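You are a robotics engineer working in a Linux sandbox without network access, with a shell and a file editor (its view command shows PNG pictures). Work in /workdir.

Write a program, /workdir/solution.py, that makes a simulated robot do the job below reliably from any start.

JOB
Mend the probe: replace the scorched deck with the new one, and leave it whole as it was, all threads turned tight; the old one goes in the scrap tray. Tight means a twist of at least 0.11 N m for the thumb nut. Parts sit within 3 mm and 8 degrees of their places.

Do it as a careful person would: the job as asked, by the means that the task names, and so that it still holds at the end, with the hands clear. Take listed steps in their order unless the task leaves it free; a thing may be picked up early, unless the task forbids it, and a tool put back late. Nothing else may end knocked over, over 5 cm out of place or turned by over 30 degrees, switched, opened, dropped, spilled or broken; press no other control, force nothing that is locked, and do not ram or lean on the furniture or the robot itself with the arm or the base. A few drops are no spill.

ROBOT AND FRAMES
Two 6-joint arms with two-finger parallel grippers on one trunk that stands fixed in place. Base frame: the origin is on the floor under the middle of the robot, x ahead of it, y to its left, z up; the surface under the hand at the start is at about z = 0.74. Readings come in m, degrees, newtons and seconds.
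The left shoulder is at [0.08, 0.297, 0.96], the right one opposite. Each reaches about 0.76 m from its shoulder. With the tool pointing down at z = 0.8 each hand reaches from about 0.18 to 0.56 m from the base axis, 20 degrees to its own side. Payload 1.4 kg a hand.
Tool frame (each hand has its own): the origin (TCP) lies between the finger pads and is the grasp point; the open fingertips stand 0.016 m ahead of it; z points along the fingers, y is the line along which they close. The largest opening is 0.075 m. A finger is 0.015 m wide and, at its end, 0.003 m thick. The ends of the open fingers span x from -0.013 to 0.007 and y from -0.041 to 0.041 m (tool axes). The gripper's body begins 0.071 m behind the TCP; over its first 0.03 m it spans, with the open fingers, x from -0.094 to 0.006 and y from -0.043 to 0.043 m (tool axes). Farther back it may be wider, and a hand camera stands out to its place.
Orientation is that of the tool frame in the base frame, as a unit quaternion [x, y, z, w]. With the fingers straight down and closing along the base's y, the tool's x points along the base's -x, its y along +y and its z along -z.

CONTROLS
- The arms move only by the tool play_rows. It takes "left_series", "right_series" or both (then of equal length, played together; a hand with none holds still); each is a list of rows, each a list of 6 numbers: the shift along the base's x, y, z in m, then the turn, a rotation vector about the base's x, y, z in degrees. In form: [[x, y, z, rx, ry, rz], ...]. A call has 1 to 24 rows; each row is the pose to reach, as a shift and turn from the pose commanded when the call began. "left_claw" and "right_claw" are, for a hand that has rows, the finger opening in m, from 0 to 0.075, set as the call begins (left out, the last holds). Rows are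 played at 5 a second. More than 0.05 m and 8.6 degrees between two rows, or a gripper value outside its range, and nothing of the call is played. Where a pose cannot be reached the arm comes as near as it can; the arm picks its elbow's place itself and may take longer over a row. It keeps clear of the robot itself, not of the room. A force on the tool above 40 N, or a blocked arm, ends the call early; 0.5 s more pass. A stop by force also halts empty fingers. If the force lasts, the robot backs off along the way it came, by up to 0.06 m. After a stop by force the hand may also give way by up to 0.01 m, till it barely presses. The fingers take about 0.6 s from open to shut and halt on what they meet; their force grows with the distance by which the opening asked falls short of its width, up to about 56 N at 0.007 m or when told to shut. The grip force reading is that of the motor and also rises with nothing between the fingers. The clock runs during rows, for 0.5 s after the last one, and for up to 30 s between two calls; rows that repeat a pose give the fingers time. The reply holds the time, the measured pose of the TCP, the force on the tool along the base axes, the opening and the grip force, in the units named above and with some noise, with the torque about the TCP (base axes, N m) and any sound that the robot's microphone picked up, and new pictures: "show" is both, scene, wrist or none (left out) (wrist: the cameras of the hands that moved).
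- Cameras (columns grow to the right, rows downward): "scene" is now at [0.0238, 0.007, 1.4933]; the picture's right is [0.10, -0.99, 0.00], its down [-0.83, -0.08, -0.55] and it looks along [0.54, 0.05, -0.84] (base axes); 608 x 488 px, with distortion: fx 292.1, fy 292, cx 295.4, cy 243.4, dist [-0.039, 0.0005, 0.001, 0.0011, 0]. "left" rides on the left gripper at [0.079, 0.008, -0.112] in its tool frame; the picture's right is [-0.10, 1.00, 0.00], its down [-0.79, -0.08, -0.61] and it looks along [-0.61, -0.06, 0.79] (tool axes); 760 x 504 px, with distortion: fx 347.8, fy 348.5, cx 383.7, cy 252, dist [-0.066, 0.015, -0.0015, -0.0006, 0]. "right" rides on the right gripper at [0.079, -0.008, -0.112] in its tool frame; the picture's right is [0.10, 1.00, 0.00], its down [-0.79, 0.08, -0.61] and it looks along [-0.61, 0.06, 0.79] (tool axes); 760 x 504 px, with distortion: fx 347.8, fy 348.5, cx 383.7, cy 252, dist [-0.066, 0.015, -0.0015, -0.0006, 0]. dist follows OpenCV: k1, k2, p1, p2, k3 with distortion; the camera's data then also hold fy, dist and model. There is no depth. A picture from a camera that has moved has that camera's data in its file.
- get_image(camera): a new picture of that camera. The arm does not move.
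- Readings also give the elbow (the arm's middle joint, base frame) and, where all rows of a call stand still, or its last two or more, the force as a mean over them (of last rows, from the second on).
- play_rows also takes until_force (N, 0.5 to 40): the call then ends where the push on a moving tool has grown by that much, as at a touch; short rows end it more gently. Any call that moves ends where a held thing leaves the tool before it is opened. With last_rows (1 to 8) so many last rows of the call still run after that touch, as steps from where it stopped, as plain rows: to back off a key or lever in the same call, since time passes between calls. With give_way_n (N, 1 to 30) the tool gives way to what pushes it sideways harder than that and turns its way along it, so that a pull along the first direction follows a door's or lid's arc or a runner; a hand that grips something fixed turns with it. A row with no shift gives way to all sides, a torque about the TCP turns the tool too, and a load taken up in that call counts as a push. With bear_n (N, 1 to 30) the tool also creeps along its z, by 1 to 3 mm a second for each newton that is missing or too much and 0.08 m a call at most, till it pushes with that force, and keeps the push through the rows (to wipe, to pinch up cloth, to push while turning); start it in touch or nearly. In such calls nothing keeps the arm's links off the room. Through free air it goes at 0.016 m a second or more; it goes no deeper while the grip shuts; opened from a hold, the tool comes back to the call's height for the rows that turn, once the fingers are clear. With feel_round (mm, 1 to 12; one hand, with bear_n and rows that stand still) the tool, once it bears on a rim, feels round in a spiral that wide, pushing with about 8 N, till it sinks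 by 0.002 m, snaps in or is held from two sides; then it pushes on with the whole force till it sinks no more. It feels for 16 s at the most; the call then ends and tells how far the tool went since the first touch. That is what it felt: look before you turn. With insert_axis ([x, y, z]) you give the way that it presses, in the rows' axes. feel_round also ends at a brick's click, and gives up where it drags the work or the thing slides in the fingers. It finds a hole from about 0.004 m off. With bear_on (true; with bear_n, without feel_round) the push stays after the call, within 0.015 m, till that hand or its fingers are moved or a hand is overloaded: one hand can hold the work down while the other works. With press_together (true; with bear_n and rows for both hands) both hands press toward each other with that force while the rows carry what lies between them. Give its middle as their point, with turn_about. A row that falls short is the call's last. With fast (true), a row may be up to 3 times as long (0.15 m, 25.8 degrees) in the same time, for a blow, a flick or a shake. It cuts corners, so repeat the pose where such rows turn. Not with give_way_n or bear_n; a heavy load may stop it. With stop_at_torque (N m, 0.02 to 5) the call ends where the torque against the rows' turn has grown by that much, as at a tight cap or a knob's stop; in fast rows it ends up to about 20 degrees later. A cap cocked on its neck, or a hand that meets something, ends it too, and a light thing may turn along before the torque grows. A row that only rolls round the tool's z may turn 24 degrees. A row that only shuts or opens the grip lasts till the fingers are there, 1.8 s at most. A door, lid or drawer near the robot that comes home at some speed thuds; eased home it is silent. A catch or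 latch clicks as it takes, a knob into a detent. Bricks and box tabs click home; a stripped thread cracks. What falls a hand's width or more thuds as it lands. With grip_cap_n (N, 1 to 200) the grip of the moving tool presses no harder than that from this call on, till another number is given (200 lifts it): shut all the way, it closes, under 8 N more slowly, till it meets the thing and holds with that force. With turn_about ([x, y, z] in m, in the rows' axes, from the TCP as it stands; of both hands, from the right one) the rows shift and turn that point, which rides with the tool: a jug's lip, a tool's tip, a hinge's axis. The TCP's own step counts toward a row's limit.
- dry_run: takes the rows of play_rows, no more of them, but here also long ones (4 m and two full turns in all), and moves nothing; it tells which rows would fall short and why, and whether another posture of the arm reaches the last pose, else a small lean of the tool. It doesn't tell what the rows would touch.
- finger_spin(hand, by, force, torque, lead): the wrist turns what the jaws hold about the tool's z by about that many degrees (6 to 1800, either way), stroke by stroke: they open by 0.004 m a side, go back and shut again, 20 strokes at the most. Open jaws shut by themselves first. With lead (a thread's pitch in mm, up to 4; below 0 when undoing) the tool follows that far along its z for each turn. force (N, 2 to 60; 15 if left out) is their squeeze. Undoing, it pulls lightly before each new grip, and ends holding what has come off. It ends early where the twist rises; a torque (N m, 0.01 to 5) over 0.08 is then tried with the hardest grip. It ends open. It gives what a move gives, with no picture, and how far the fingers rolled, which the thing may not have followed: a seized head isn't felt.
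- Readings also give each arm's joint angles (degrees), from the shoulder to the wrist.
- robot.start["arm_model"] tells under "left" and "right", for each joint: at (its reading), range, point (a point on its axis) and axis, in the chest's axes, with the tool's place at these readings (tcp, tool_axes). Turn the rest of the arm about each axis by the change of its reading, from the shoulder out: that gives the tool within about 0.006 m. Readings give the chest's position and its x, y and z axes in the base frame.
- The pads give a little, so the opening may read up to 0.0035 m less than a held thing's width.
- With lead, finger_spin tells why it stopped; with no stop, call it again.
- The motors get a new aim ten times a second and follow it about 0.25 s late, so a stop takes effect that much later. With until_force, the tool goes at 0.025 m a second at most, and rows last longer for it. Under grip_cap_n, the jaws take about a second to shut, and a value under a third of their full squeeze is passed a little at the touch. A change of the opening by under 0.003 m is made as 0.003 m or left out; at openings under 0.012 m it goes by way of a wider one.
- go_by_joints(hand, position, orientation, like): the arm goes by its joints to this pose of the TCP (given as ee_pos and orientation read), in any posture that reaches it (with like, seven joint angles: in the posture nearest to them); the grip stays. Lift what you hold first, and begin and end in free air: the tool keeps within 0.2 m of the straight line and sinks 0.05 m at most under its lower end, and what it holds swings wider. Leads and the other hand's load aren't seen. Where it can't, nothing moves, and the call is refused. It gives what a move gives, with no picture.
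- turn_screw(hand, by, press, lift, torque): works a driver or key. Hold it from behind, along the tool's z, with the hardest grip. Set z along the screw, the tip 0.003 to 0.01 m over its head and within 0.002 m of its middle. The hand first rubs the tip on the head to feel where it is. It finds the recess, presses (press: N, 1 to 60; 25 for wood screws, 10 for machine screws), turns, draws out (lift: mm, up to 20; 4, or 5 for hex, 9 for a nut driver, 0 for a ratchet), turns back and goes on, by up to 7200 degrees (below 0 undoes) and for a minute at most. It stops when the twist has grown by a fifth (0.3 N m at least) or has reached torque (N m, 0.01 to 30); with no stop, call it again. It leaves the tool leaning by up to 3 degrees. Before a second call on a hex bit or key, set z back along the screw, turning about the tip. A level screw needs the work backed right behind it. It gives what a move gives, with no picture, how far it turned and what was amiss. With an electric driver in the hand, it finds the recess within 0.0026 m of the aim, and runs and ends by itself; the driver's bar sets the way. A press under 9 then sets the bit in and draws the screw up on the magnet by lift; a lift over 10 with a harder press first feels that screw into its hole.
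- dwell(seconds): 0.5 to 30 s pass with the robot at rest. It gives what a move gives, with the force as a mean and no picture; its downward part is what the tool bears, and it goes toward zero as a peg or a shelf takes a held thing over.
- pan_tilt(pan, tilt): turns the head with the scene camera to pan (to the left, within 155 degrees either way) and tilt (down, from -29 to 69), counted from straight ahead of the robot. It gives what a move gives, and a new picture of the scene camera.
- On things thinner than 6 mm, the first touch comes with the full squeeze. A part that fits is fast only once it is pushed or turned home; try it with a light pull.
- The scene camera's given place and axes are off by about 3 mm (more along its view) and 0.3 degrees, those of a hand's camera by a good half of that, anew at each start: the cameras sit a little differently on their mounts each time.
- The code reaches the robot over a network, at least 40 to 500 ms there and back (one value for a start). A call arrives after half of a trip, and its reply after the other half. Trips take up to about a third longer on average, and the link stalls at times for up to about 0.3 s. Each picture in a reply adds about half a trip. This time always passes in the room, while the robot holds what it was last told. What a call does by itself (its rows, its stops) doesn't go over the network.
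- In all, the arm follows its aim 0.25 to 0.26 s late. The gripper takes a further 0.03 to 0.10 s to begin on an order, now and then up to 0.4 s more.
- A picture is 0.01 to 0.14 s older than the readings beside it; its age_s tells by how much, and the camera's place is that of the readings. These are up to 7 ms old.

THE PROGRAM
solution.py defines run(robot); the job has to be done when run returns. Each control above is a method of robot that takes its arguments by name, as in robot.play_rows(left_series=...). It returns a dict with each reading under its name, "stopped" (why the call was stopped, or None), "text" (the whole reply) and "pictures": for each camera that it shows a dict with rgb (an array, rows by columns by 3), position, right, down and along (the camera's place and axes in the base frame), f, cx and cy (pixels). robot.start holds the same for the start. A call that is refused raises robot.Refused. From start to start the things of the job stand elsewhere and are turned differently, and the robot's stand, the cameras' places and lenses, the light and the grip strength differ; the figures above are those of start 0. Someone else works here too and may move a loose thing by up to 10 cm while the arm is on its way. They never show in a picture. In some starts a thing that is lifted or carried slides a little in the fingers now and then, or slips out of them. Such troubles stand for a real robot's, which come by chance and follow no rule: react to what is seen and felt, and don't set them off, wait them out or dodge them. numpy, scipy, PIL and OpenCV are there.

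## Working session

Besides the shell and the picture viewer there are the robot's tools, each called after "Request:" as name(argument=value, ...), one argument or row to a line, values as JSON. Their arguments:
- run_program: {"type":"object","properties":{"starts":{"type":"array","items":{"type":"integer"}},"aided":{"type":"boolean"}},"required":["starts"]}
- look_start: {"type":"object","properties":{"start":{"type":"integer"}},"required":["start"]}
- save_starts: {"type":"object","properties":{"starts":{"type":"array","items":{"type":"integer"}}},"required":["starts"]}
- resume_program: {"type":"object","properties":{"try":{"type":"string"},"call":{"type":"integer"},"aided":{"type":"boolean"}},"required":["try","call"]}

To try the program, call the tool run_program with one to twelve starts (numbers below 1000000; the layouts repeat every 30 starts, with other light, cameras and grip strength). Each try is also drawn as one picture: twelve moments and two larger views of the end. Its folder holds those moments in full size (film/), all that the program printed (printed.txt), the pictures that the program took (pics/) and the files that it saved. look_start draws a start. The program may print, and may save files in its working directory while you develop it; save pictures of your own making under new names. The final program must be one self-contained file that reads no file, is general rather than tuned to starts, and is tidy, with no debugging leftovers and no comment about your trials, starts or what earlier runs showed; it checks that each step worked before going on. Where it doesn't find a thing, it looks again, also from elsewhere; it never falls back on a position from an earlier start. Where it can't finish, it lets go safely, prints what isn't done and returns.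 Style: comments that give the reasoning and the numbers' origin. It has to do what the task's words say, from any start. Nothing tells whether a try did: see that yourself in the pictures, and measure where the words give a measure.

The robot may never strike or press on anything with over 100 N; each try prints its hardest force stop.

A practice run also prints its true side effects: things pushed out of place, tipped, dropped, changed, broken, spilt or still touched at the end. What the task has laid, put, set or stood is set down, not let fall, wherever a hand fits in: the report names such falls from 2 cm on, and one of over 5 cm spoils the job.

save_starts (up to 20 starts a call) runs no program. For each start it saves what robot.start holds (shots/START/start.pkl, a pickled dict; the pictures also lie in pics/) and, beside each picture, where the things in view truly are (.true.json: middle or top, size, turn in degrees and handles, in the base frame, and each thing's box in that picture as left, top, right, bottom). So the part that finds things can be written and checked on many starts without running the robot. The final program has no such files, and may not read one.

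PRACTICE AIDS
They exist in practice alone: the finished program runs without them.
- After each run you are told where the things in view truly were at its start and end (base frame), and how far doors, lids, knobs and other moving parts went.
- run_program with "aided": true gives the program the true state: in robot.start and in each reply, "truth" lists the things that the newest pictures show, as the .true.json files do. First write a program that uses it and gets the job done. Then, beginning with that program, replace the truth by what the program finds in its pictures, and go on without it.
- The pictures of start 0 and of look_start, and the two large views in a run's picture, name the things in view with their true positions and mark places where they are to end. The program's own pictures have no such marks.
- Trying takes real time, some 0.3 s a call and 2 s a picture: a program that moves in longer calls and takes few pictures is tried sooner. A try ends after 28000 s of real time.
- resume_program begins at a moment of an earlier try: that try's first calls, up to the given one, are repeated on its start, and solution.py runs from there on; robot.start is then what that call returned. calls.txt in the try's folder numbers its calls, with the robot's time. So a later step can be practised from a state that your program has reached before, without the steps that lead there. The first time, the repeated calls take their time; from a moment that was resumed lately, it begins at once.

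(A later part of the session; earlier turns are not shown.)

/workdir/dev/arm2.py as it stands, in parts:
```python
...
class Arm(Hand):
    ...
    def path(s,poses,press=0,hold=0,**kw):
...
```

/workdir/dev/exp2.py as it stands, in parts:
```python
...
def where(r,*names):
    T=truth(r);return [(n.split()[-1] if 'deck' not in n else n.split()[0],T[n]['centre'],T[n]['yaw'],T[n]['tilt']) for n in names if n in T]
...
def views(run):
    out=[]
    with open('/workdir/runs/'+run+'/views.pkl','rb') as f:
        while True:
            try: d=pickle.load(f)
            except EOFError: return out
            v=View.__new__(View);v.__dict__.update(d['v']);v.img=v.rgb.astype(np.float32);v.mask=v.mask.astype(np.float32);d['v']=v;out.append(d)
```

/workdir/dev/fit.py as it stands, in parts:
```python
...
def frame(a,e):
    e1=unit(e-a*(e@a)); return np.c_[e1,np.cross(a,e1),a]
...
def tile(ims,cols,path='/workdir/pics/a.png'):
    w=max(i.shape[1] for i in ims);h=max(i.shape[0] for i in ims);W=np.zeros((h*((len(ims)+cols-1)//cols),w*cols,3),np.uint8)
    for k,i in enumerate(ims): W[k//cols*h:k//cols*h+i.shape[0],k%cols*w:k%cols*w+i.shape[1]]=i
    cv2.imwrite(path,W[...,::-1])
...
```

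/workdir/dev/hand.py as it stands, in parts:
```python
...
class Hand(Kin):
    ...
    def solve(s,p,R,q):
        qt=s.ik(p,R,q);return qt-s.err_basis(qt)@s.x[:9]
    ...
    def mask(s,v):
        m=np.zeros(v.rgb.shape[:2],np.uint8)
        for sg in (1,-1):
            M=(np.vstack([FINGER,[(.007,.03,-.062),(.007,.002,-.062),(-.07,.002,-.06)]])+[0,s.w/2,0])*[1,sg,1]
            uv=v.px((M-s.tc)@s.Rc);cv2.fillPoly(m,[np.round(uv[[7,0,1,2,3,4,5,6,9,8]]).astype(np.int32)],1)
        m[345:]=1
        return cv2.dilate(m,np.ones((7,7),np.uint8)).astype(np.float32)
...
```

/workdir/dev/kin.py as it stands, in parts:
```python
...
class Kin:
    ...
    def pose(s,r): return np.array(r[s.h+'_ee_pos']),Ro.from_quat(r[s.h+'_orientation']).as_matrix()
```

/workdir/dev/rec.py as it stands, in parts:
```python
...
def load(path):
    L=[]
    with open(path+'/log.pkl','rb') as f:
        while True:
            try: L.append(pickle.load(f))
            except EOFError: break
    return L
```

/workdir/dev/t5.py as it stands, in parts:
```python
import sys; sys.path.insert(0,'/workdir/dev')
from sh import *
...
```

View /workdir/pics/a.png

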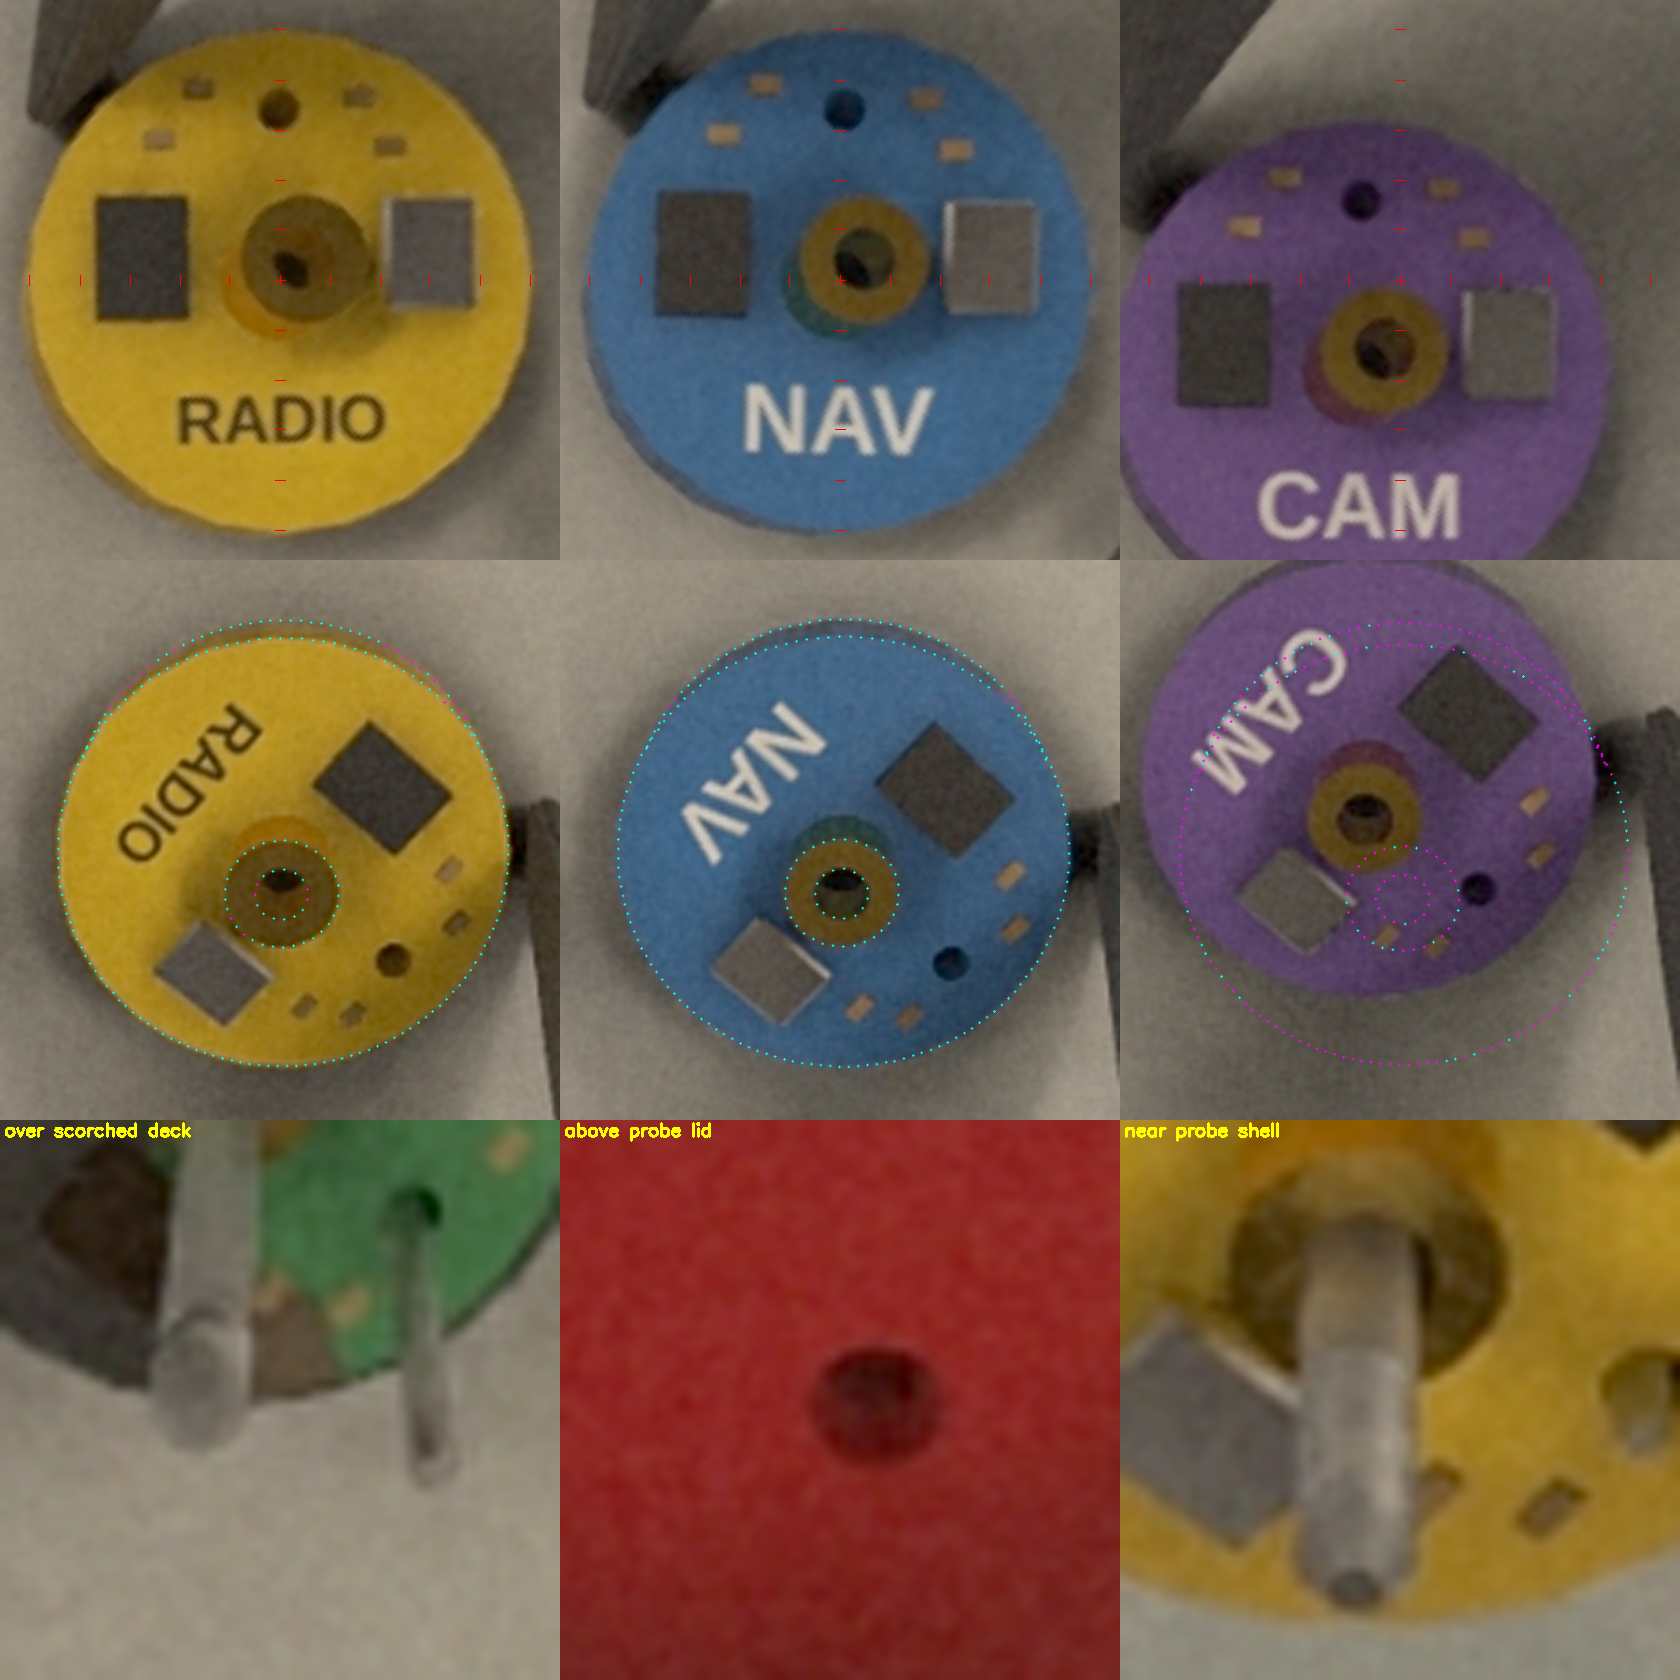

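```bash
mkdir -p /workdir/src && cd /workdir && cat > src/a_base.py <<'E'
"""Mend the probe."""
import cv2
import numpy as np
from scipy.ndimage import gaussian_filter1d
from scipy.spatial.transform import Rotation

rad, deg, norm = np.radians, np.degrees, np.linalg.norm
MM = 1e-3
TABLE = 0.74
UP = np.array([0.0, 0.0, 1.0])


class Trouble(Exception):
    """A step that could not be done; the text says which."""


def rot(vector):
    return Rotation.from_rotvec(vector).as_matrix()


def rotvec(matrix):
    return Rotation.from_matrix(matrix).as_rotvec()


def unit(v):
    return v / norm(v, axis=-1, keepdims=True)


def wrap(angle):
    return (angle + 180) % 360 - 180


def turned(yaw):
    return rot(UP * rad(yaw))


def yaw_of(R):
    return deg(np.arctan2(R[1, 0], R[0, 0]))


def tilt_of(R):
    return deg(np.arccos(np.clip(R[2, 2], -1, 1)))


def orient(yaw, pitch=0.0):
    """Fingers down, the camera behind them as seen along yaw; pitch swings the fingers ahead."""
    return turned(yaw) @ rot([0, -rad(pitch), 0]) @ np.diag([-1.0, 1.0, -1.0])


def at(xy, height=0.0):
    """The point so high above a place on the table."""
    return np.array([xy[0], xy[1], TABLE + height])

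E
cat > src/b_vision.py <<'E'

# ---------------------------------------------------------------------------------------------
# Pictures and the fitting of outlines
# ---------------------------------------------------------------------------------------------

# Directions in RGB: how the inside of an outline differs from what lies outside it.
ANY = np.zeros(3)
DARK, LIGHT = -unit(np.ones(3)), unit(np.ones(3))
RED, GREEN = unit(np.array([2.0, -1, -1])), unit(np.array([-0.67, 0.74, -0.07]))
BLUE, PURPLE = unit(np.array([-0.72, 0.02, 0.70])), unit(np.array([-0.03, -0.69, 0.72]))
YELLOW = unit(np.array([0.50, 0.31, -0.81]))


class View:
    """A picture with its lens and its place (t, R) in the base frame."""

    def __init__(self, picture):
        self.img = picture["rgb"].astype(np.float32)
        self.K = np.array([[picture["f"], 0, picture["cx"]],
                           [0, picture.get("fy", picture["f"]), picture["cy"]], [0, 0, 1.0]])
        self.dist = np.array(picture.get("dist", np.zeros(5)), float)
        u, _, vt = np.linalg.svd(np.c_[picture["right"], picture["down"], picture["along"]])
        self.R, self.t = u @ vt, np.array(picture["position"], float)
        self.blocked = np.zeros(self.img.shape[:2], np.float32)

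    def px(self, points):
        """Pixels of base-frame points; what lies behind or far beside the lens lands off the picture."""
        c = (points - self.t) @ self.R
        x, y = (np.clip(c[..., k] / np.maximum(c[..., 2], 1e-4), -1.6, 1.6) for k in (0, 1))
        k1, k2, p1, p2, k3 = self.dist
        r = x * x + y * y
        g = 1 + r * (k1 + r * (k2 + r * k3))
        u = x * g + 2 * p1 * x * y + p2 * (r + 2 * x * x)
        v = y * g + p1 * (r + 2 * y * y) + 2 * p2 * x * y
        return np.stack([u * self.K[0, 0] + self.K[0, 2], v * self.K[1, 1] + self.K[1, 2]], -1)

    def sample(self, uv, image=None):
        image = self.img if image is None else image
        m = np.asarray(uv, np.float32).reshape(-1, uv.shape[-2], 2)
        out = cv2.remap(image, m[..., 0], m[..., 1], cv2.INTER_LINEAR, borderMode=cv2.BORDER_REPLICATE)
        return out.reshape(uv.shape[:-1] + image.shape[2:])

    def sees(self, uv):
        size = np.array(self.img.shape[1::-1])
        return (uv > 3).all(-1) & (uv < size - 4).all(-1) & (self.sample(uv, self.blocked) < 0.01)

    def block(self, points, margin=3):
        """Leave out of all fits what the hull of these points covers."""
        hull = cv2.convexHull(np.round(self.px(points)).astype(np.int32))
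        cv2.fillPoly(self.blocked, [hull], 1)
        cv2.polylines(self.blocked, [hull], True, 1, 2 * margin)

    def from_above(self, xy, reach, height, cell):
        """The picture redrawn on a level plane: its points, their colours, and which are in sight."""
        steps = np.arange(-reach, reach + cell / 2, cell)
        points = at(xy, height) + np.stack(np.broadcast_arrays(steps[:, None], steps, 0.0), -1)
        uv = self.px(points)
        return points, self.sample(uv), self.sees(uv)

    def likeness(self, colours, hue):
        """0..1 for how clearly colours have this hue. Most of a picture is grey: that sets the white."""
        c = colours / unit(np.median(self.img[::4, ::4].reshape(-1, 3), axis=0))
        c = (c - c.mean(-1, keepdims=True)) / (c.mean(-1, keepdims=True) + 10)
        along = c @ hue
        return np.clip((along - 1.8 * norm(c - along[..., None] * hue, axis=-1) - 0.05) / 0.15, 0, 1)


class Shape:
    """Edges of a thing, and upright cylinders that hide edges, in its own frame; given in mm."""

    def __init__(self):
        self.solids, self.rings, self.flanks, self.lines = [], [], [], []

    def solid(self, r, z0, z1, x=0, y=0):
        self.solids.append(np.array([x, y, r, z0, z1]) * MM)
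        return self

    def ring(self, r, z, inside=ANY, x=0, y=0):
        self.rings.append((*np.array([x, y, r, z]) * MM, inside))
        return self

    def flank(self, r, z0, z1, inside=ANY, x=0, y=0):
        self.flanks.append((*np.array([x, y, r, z0, z1]) * MM, inside))
        return self

    def line(self, a, b, inside=ANY):
        self.lines.append((np.array(a) * MM, np.array(b) * MM, inside))
        return self

    def box(self, x0, x1, y0, y1, z, inside=ANY):
        corners = [(x0, y0, z), (x1, y0, z), (x1, y1, z), (x0, y1, z)]
        for k in range(4):
            self.line(corners[k - 1], corners[k], inside)
        return self

    def outline(self, eye, gap):
        """Points on the edges that an eye sees, about gap apart, their tangents and inside colours."""
        pieces = []
        for x, y, r, z, inside in self.rings:
            a = np.linspace(0, 2 * np.pi, max(12, int(2 * np.pi * r / gap)), endpoint=False)
            pieces.append((np.c_[x + r * np.cos(a), y + r * np.sin(a), 0 * a + z],
                           np.c_[-np.sin(a), np.cos(a), 0 * a] * np.sign(eye[2] - z), inside))
        lines = list(self.lines)
        for x, y, r, z0, z1, inside in self.flanks:
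            dx, dy = eye[:2] - [x, y]
            if np.hypot(dx, dy) > 1.2 * r:
                for side in (1, -1):
                    a = np.arctan2(dy, dx) + side * np.arccos(r / np.hypot(dx, dy))
                    ends = [np.array([x + r * np.cos(a), y + r * np.sin(a), z]) for z in (z0, z1)]
                    lines.append((*ends[::side], inside))
        for a, b, inside in lines:
            n = max(2, int(norm(np.cross(b - a, unit(eye - a))) / gap))
            pieces.append((a + (np.arange(n)[:, None] + 0.5) / n * (b - a), np.tile(unit(b - a), (n, 1)), inside))
        points, tangents = (np.vstack([piece[k] for piece in pieces]) for k in (0, 1))
        inside = np.vstack([np.tile(piece[2], (len(piece[0]), 1)) for piece in pieces])
        ray, seen = eye - points, np.ones(len(points), bool)
        for x, y, r, z0, z1 in self.solids:  # shrunk by 0.2 mm, so that none hides its own edges
            o = points[:, :2] - [x, y]
            a, b = (ray[:, :2] ** 2).sum(1) + 1e-12, (o * ray[:, :2]).sum(1)
            root = np.sqrt(np.maximum(b * b - a * ((o * o).sum(1) - (r - 2e-4) ** 2), 0))
            levels = np.sort((np.array([[z0 + 2e-4], [z1 - 2e-4]]) - points[:, 2]) / ray[:, 2], axis=0)
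            enter = np.maximum(np.maximum((-b - root) / a, levels[0]), 0)
            seen &= enter >= np.minimum((-b + root) / a, levels[1])
        return points[seen], tangents[seen], inside[seen]


class Edges:
    """Edge strength along the normals of a drawn outline, and how the outline moves with its pose."""

    def __init__(self, view, shape, p, R, span):
        points, tangents, inside = shape.outline((view.t - p) @ R, 2.5 * norm(view.t - p) / view.K[0, 0])
        arms = points @ R.T
        uv = view.px(p + arms)
        keep = view.sees(uv)
        self.count, self.share = int(keep.sum()), keep.mean()
        if self.count < 12:
            return
        arms, uv, inside = arms[keep], uv[keep], inside[keep]
        along = unit(view.px(p + arms + 1e-4 * tangents[keep] @ R.T) - uv)
        normal = np.c_[-along[:, 1], along[:, 0]]
        shift = np.stack([((view.px(p + arms + 1e-5 * e) - uv) * normal).sum(1) / 1e-5 for e in np.eye(3)], 1)
        self.J = np.c_[shift, np.cross(arms, shift)]
        self.uv, self.normal = uv, normal
        steps = np.arange(-span - 2, span + 2.01, 0.5)
        profile = sum(view.sample(uv[:, None] + normal[:, None] * steps[:, None] + along[:, None] * k)
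                      for k in (-1, 0, 1)) / 3
        slope = 2 * gaussian_filter1d(profile, 1.6, axis=1, order=1)[:, 4:-4]
        signed = np.maximum(-(slope * inside[:, None]).sum(2), 0)
        self.steps = steps[4:-4]
        self.strength = e = np.where(inside.any(1)[:, None], signed, norm(slope, axis=2))
        self.crest = np.pad((e[:, 1:-1] >= e[:, :-2]) & (e[:, 1:-1] > e[:, 2:]), ((0, 0), (1, 1)))

    def refine(self, x, prior, weight, widths):
        """Robust least squares to the nearest crests; widths (px) narrow from round to round."""
        e, rows = self.strength, np.arange(self.count)
        for width in widths:
            near = np.exp(-0.5 * ((self.steps - (self.J @ x)[:, None]) / (1.2 * width)) ** 2)
            k = np.clip((np.sqrt(e) * near * self.crest).argmax(1), 1, len(self.steps) - 2)
            a, b, c = e[rows, k - 1], e[rows, k], e[rows, k + 1]
            offset = self.steps[k] + 0.5 * np.clip(0.5 * (a - c) / np.minimum(a - 2 * b + c, -1e-6), -1, 1)
            b = b * self.crest[rows, k]
            w = b * b / (b * b + 16) / (1 + ((offset - self.J @ x) / width) ** 2) ** 2
            self.information = self.J.T @ (self.J * w[:, None])
            x = np.linalg.solve(self.information + weight, self.J.T @ (w * offset) + weight @ prior)
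        # Grain gives slopes of up to about 2.5 grey levels a pixel.
        self.met = (np.abs(offset - self.J @ x) < 0.8) & (b > 2.5)
        return x

    def consensus(self, prior, weight):
        """The pose that most edges agree on, from many random sets of six crests."""
        e = self.strength
        chance = (e * e / (e * e + 36) * self.crest).ravel() ** 2 + 1e-9
        drawn = np.random.default_rng(0).choice(e.size, (1500, 6), p=chance / chance.sum())
        point, step = np.divmod(drawn, len(self.steps))
        Jt = self.J[point].transpose(0, 2, 1)
        poses = np.linalg.solve(Jt @ self.J[point] + weight,
                                Jt @ self.steps[step][..., None] + (weight @ prior)[:, None])[..., 0]

        def score(xs):
            k = np.round((xs @ self.J.T - self.steps[0]) * 2).astype(int)
            hit = e[np.arange(self.count), np.clip(k, 0, len(self.steps) - 1)] * (k >= 0) * (k < len(self.steps))
            return (hit * hit / (hit * hit + 25)).sum(1) - ((xs - prior) @ weight * (xs - prior)).sum(1)

        best = np.vstack([poses[np.argsort(-score(poses))[:12]], np.zeros(6)])
        best = np.array([self.refine(x, prior, weight, (2, 1.2, 0.8)) for x in best])
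        return best[score(best).argmax()]


class Fit:
    """The pose of a shape in a view. doubt: of the first guess, sideways and in height (mm), in tilt
    and in yaw (degrees). good: the share of the outline in sight that meets an edge."""

    def __init__(self, view, shape, p, R, doubt, spans=(10, 4)):
        side, height, tilt, yaw = doubt
        weight = np.diag(np.r_[np.array([side, side, height]) * MM, rad([tilt, tilt, yaw])] ** -2.0)
        self.p, self.R, self.good = p, R, 0.0
        for span in (*spans, 0, 0):
            self.edges = edges = Edges(view, shape, self.p, self.R, max(span, 3))
            if edges.count < 12 or edges.share < 0.2:
                return
            prior = np.r_[p - self.p, rotvec(R @ self.R.T)]
            x = edges.consensus(prior, weight) if span else edges.refine(np.zeros(6), prior, weight, (1, 0.7, 0.5))
            self.p, self.R = self.p + x[:3], rot(x[3:]) @ self.R
        self.good = edges.met.mean()


def find_discs(view, xy, reach, radius, height, hue):
    """Places within reach of xy where a level disc of this radius and hue may be, the best first."""
    cell = max(0.001, 0.7 * norm(view.t - at(xy, height)) / view.K[0, 0])
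    points, colours, seen = view.from_above(xy, reach + 1.5 * radius, height, cell)
    n = int(1.4 * radius / cell)
    dx, dy = np.mgrid[-n:n + 1, -n:n + 1] * cell
    r = np.hypot(dx, dy)

    def mean(image, kernel, factor=1.0):
        kernel = (kernel * factor / kernel.sum()).astype(np.float32)
        return cv2.filter2D((image * seen).astype(np.float32), -1, kernel, borderType=cv2.BORDER_CONSTANT)

    # Doubled angles make an edge count whichever of its sides is the brighter.
    gx, gy = np.gradient(cv2.GaussianBlur(colours, (0, 0), 1.0), axis=(0, 1))
    energy = (gx * gx + gy * gy).sum(2) + 6
    rim, angle = np.exp(-0.5 * ((r - radius) / cell) ** 2), 2 * np.arctan2(dy, dx)
    score = (mean((gx * gx - gy * gy).sum(2) / energy, rim, np.cos(angle))
             + mean(2 * (gx * gy).sum(2) / energy, rim, np.sin(angle)))
    if hue is not None:
        like = view.likeness(colours, hue)
        inside = mean(like, r < radius)
        score = (score + inside - mean(like, (r > 1.2 * radius) & (r < 1.4 * radius))) * (inside > 0.2)
    score = score * (norm(points[..., :2] - xy[:2], axis=-1) < reach)
    peak = (score == cv2.dilate(score, np.ones((n, n), np.uint8))) & (score > 0.15)
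    order = np.argsort(-score[peak])[:4]
    return [(at(p), s) for p, s in zip(points[peak][order], score[peak][order])]

E
cat > src/c_parts.py <<'E'

# ---------------------------------------------------------------------------------------------
# The parts. Sizes are measured on close pictures of them; a part's origin is the middle of its
# underside, and a deck's x points at its key hole.
# ---------------------------------------------------------------------------------------------

BASE_TOP, KEY_TOP, ROD_TOP = 0.030, 0.094, 0.124  # above the table
KEY_ARM = 17  # mm from the rod to the key rod


class Part:
    """radius and face: of the disc that the fingers hold; seat: its underside's height in the probe;
    grip: the height over its underside at which the fingertips hold it; squeeze in N."""

    def __init__(self, name, hue, radius, face, top, seat, grip, squeeze):
        self.name, self.hue, self.squeeze = name, hue, squeeze
        self.radius, self.face, self.top, self.seat, self.grip = np.array([radius, face, top, seat, grip]) * MM
        self.keyed = name.endswith("deck")
        self.p, self.R = None, np.eye(3)

    def draw(self, shape, z=0.0, marks=True):
        """Add the part's edges to a shape, its underside z mm up."""
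        r, face = self.radius / MM, z + self.face / MM
        inside = ANY if self.hue is None else self.hue
        if self.name == "shell":
            return shape.ring(r, face).ring(26, face).ring(r, z).flank(r, z, face)
        shape.solid(r, z, face).ring(r, face).ring(r, z, inside).flank(r, z, face, inside)
        if self.keyed:
            shape.solid(6, face, z + 18).ring(6, z + 18)
            if marks:
                shape.ring(2.1, face, DARK, x=KEY_ARM).box(-4.5, 7.5, 9.5, 18.5, face + 1)
        elif marks:
            shape.ring(2.8, face, DARK)
        return shape

    @property
    def shape(self):
        return self.draw(Shape())

    def hull(self):
        a = np.linspace(0, 2 * np.pi, 24)
        rims = [np.c_[self.radius * np.cos(a), self.radius * np.sin(a), 0 * a + z] for z in (0, self.face)]
        return self.p + np.vstack(rims) @ self.R.T


def key_yaw(view, p, R, hue):
    """By how much a deck's key hole is turned from R's x. Seen from the hub, the black chip lies to the
    left of that hole, the bright can to its right and the lettering opposite."""
    yaws = rad(np.arange(0, 360, 2.0))[:, None]

    def patch(xs, ys, z):
        x, y = (g.ravel() * MM for g in np.meshgrid(xs, ys))
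        local = np.stack(np.broadcast_arrays(x * np.cos(yaws) - y * np.sin(yaws),
                                             x * np.sin(yaws) + y * np.cos(yaws), z * MM), -1)
        return view.sample(view.px(p + local @ R.T))

    around = patch([13.5, 20.5], [-1, 0, 1], 10)
    plain = np.median(around.reshape(-1, 3), axis=0)

    def coloured(colours):
        return np.clip((colours / colours.mean(-1, keepdims=True).clip(5) - 1) @ hue
                       / ((plain / plain.mean() - 1) @ hue), 0, 1).mean(1)

    def bright(colours):
        return colours.mean((1, 2))

    along = np.linspace(-3.5, 6.5, 6)
    chip, can = patch(along, [11, 14, 17], 11), patch(along, [-11, -14, -17], 12.5)
    beside = patch([-7, 10], [-17, -14, -11, 11, 14, 17], 10)
    hole = patch([16, 17, 18], [-1, 0, 1], 10)
    score = (2 * coloured(beside) - coloured(chip) - coloured(can) + coloured(around)
             - np.clip(bright(hole) / bright(around), 0.4, 1.1))
    return float(deg(yaws[score.argmax(), 0]))

E
cat > build.sh <<'E'
#!/bin/sh
cat /workdir/src/*.py > /workdir/dev/main.py
E
chmod +x build.sh; ./build.sh
cat > dev/dv.py <<'E'
"""dev helpers for main.py"""
import sys,pickle,numpy as np,cv2
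sys.path.insert(0,'/workdir/dev')
import main as M
from main import *
from fit import tile
np.set_printoptions(precision=2,suppress=True,linewidth=180)
def views(run):
    out=[]
    with open('/workdir/runs/'+run+'/views.pkl','rb') as f:
        while True:
            try: d=pickle.load(f)
            except EOFError: return out
            v=View.__new__(View);v.__dict__.update(d['v']);v.img=v.rgb.astype(np.float32);v.blocked=v.mask.astype(np.float32);d['v']=v;out.append(d)
def draw(v,f,size=400,pad=12,tag=''):
    e=f.edges
    if e.count<12: return np.zeros((size,size,3),np.uint8)
    uv=e.uv;c=(uv.min(0)+uv.max(0))/2;h=(uv.max(0)-uv.min(0)).max()/2+pad;z=size/2/h
    A=np.array([[z,0,size/2-z*c[0]],[0,z,size/2-z*c[1]]]);im=cv2.warpAffine(np.clip((v.img/255)**.7*255,0,255).astype(np.uint8),A,(size,size),flags=cv2.INTER_CUBIC)
    for p,m in zip(uv,getattr(e,'met',np.zeros(len(uv)))): cv2.circle(im,tuple(np.round(A@np.r_[p,1]).astype(int).tolist()),1,(0,255,255) if m else (255,0,255),-1)
    cv2.putText(im,'%s %.2f'%(tag,f.good),(3,14),0,.5,(255,255,0),1);return im
E
cat > dev/t6.py <<'E'
from dv import *
import time
V={d['tag']:d for d in views('013_start26')}
parts={'thumb nut':Part('nut',None,11.7,14,14,112,1,30),'probe lid':Part('lid',RED,29,10,10,102,3,30),'probe shell':Part('shell',None,29,72,72,30,52,15),
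'radio deck':Part('radio deck',YELLOW,25,10,18,84,0,30),'compass deck':Part('compass deck',BLUE,25,10,18,66,0,30),'camera deck':Part('camera deck',PURPLE,25,10,18,48,0,30),'scorched deck':Part('scorched deck',GREEN,25,10,18,30,2,30)}
ims=[]
for n,P in parts.items():
    for t in ('put','left','over','near'):
        if t+' '+n not in V: continue
        d=V[t+' '+n];v=d['v'];t0=time.time();z=P.seat if t in('over','near') else 0
        if n=='thumb nut' and z: z+=.005
        c=find_discs(v,d['p'][:2]+[.03,.03],.12,P.radius,z+P.face,P.hue)
        if not c: print(n,t,'none');continue
        p=c[0][0]+UP*z;f=Fit(v,P.draw(Shape(),marks=not P.keyed),p,np.eye(3),(3,2,.5,1));y=0
        if P.keyed: y=key_yaw(v,f.p,f.R,P.hue);f=Fit(v,P.shape,f.p,f.R@turned(y),(1,1,.5,3),(3,))
        T=d['truth'].get(n,{});col=np.median(v.sample(v.px(f.p+np.array([[.021,0,.01],[-.021,0,.01],[0,.021,.01]]))),0);w=unit(np.median(v.img[::4,::4].reshape(-1,3),0));col=col/w;col=col/col.mean()-1
        print('%-14s %-5s'%(n,t),[round(float(s),2) for _,s in c],f.p*1e3,'tilt %.1f'%tilt_of(f.R),y,'%.1f'%yaw_of(f.R),'good %.2f'%f.good,T.get('yaw'),unit(col),'%.2f'%norm(col),'%.2fs'%(time.time()-t0))
        if t in('left','near'): ims.append(draw(v,f,tag=t+' '+n))
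tile(ims,4)
E
cd dev && python t6.py
```

```text
thumb nut      put   [0.61, 0.26, 0.2, 0.2] [258.15 330.82 740.65] tilt 0.0 0 0.0 good 0.75 64.0 [-0.65 -0.1   0.75] 0.02 0.07s
thumb nut      left  [0.51, 0.27, 0.22, 0.22] [257.85 330.71 740.66] tilt 0.0 0 0.0 good 0.67 64.0 [ 0.33  0.48 -0.81] 0.01 0.06s
thumb nut      over  [0.95, 0.33, 0.33, 0.28] [368.65 211.13 858.12] tilt 0.0 0 0.0 good 0.76 63.0 [ 0.82 -0.41 -0.4 ] 1.09 0.05s
thumb nut      near  [0.92, 0.38, 0.35, 0.25] [368.88 210.85 857.13] tilt 0.1 0 -0.0 good 0.81 63.0 [ 0.82 -0.42 -0.4 ] 1.19 0.05s
probe lid      put   [1.91] [258.1  420.44 740.78] tilt 0.5 0 0.0 good 0.97 -45.0 [ 0.82 -0.4  -0.41] 1.29 0.09s
probe lid      left  [1.95] [258.44 419.93 740.51] tilt 0.2 0 0.0 good 0.97 -45.0 [ 0.82 -0.43 -0.39] 1.25 0.09s
probe lid      over  [1.95] [367.25 210.08 841.44] tilt 0.1 0 0.0 good 0.91 -45.0 [ 0.82 -0.42 -0.39] 1.24 0.09s
probe lid      near  [1.94] [368.71 209.98 841.34] tilt 0.1 0 0.0 good 0.94 -45.0 [ 0.82 -0.42 -0.39] 1.22 0.09s
probe shell    put   [0.48, 0.25, 0.23, 0.21] [267.94 140.3  741.07] tilt 0.2 0 -0.0 good 0.69 -45.0 [-0.74  0.06  0.67] 0.01 0.10s
probe shell    left  [0.63, 0.34, 0.24, 0.22] [267.46 140.44 741.12] tilt 0.3 0 -0.0 good 0.78 -45.0 [-0.71  0.01  0.7 ] 0.02 0.08s
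probe shell    over  [0.87, 0.17, 0.16, 0.16] [366.7  211.36 769.93] tilt 0.6 0 0.0 good 0.81 -45.0 [ 0.66  0.09 -0.75] 0.31 0.08s
probe shell    near  [0.85, 0.2, 0.18, 0.17] [368.06 210.92 769.5 ] tilt 0.4 0 0.0 good 0.79 -45.0 [-0.   -0.71  0.71] 0.04 0.09s
radio deck     put   [1.84] [333.34 391.33 740.36] tilt 0.5 42.0 43.6 good 0.87 -45.0 [ 0.55  0.25 -0.8 ] 0.98 0.11s
radio deck     left  [1.86, 0.39] [333.32 391.52 740.94] tilt 0.3 42.0 43.2 good 0.83 -45.0 [ 0.53  0.27 -0.8 ] 1.03 0.10s
radio deck     over  [1.86] [367.07 211.41 823.33] tilt 0.1 44.0 43.3 good 0.83 -45.0 [ 0.53  0.27 -0.8 ] 0.95 0.10s
radio deck     near  [1.83] [367.19 211.32 823.29] tilt 0.1 46.0 43.2 good 0.87 -45.0 [ 0.56  0.24 -0.8 ] 0.96 0.11s
compass deck   put   [1.69] [414.87 360.37 740.09] tilt 0.4 42.0 42.1 good 0.89 -47.0 [-0.65 -0.1   0.75] 0.81 0.12s
compass deck   left  [1.73] [415.04 360.36 740.73] tilt 0.3 42.0 42.0 good 0.84 -47.0 [-0.65 -0.11  0.75] 0.82 0.10s
compass deck   over  [1.7] [365.97 209.45 805.46] tilt 0.1 44.0 43.2 good 0.78 -45.0 [-0.65 -0.11  0.75] 0.80 0.10s
compass deck   near  [1.63] [366.35 209.58 805.53] tilt 0.2 44.0 43.2 good 0.81 -45.0 [-0.64 -0.11  0.76] 0.84 0.11s
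camera deck    put   [1.59] [242.38 239.61 740.5 ] tilt 0.3 44.0 43.0 good 0.87 -46.0 [-0.12 -0.64  0.76] 0.57 0.11s
camera deck    left  [1.66] [242.77 239.95 740.49] tilt 0.2 44.0 43.0 good 0.83 -46.0 [-0.16 -0.61  0.77] 0.51 0.10s
camera deck    over  [1.6] [366.81 209.94 787.84] tilt 0.1 46.0 43.7 good 0.89 -45.0 [-0.13 -0.64  0.76] 0.52 0.09s
camera deck    near  [1.56] [366.65 210.53 787.55] tilt 0.1 48.00000000000001 43.7 good 0.83 -45.0 [-0.17 -0.61  0.78] 0.56 0.10s
scorched deck  over  [1.2] [366.1  210.88 771.28] tilt 0.5 46.0 44.0 good 0.80 -45.0 [-0.52  0.81 -0.29] 0.52 0.09s
scorched deck  near  [1.2] [366.54 211.47 769.86] tilt 0.2 48.00000000000001 43.9 good 0.76 -45.0 [-0.55  0.8  -0.24] 0.55 0.10s
```

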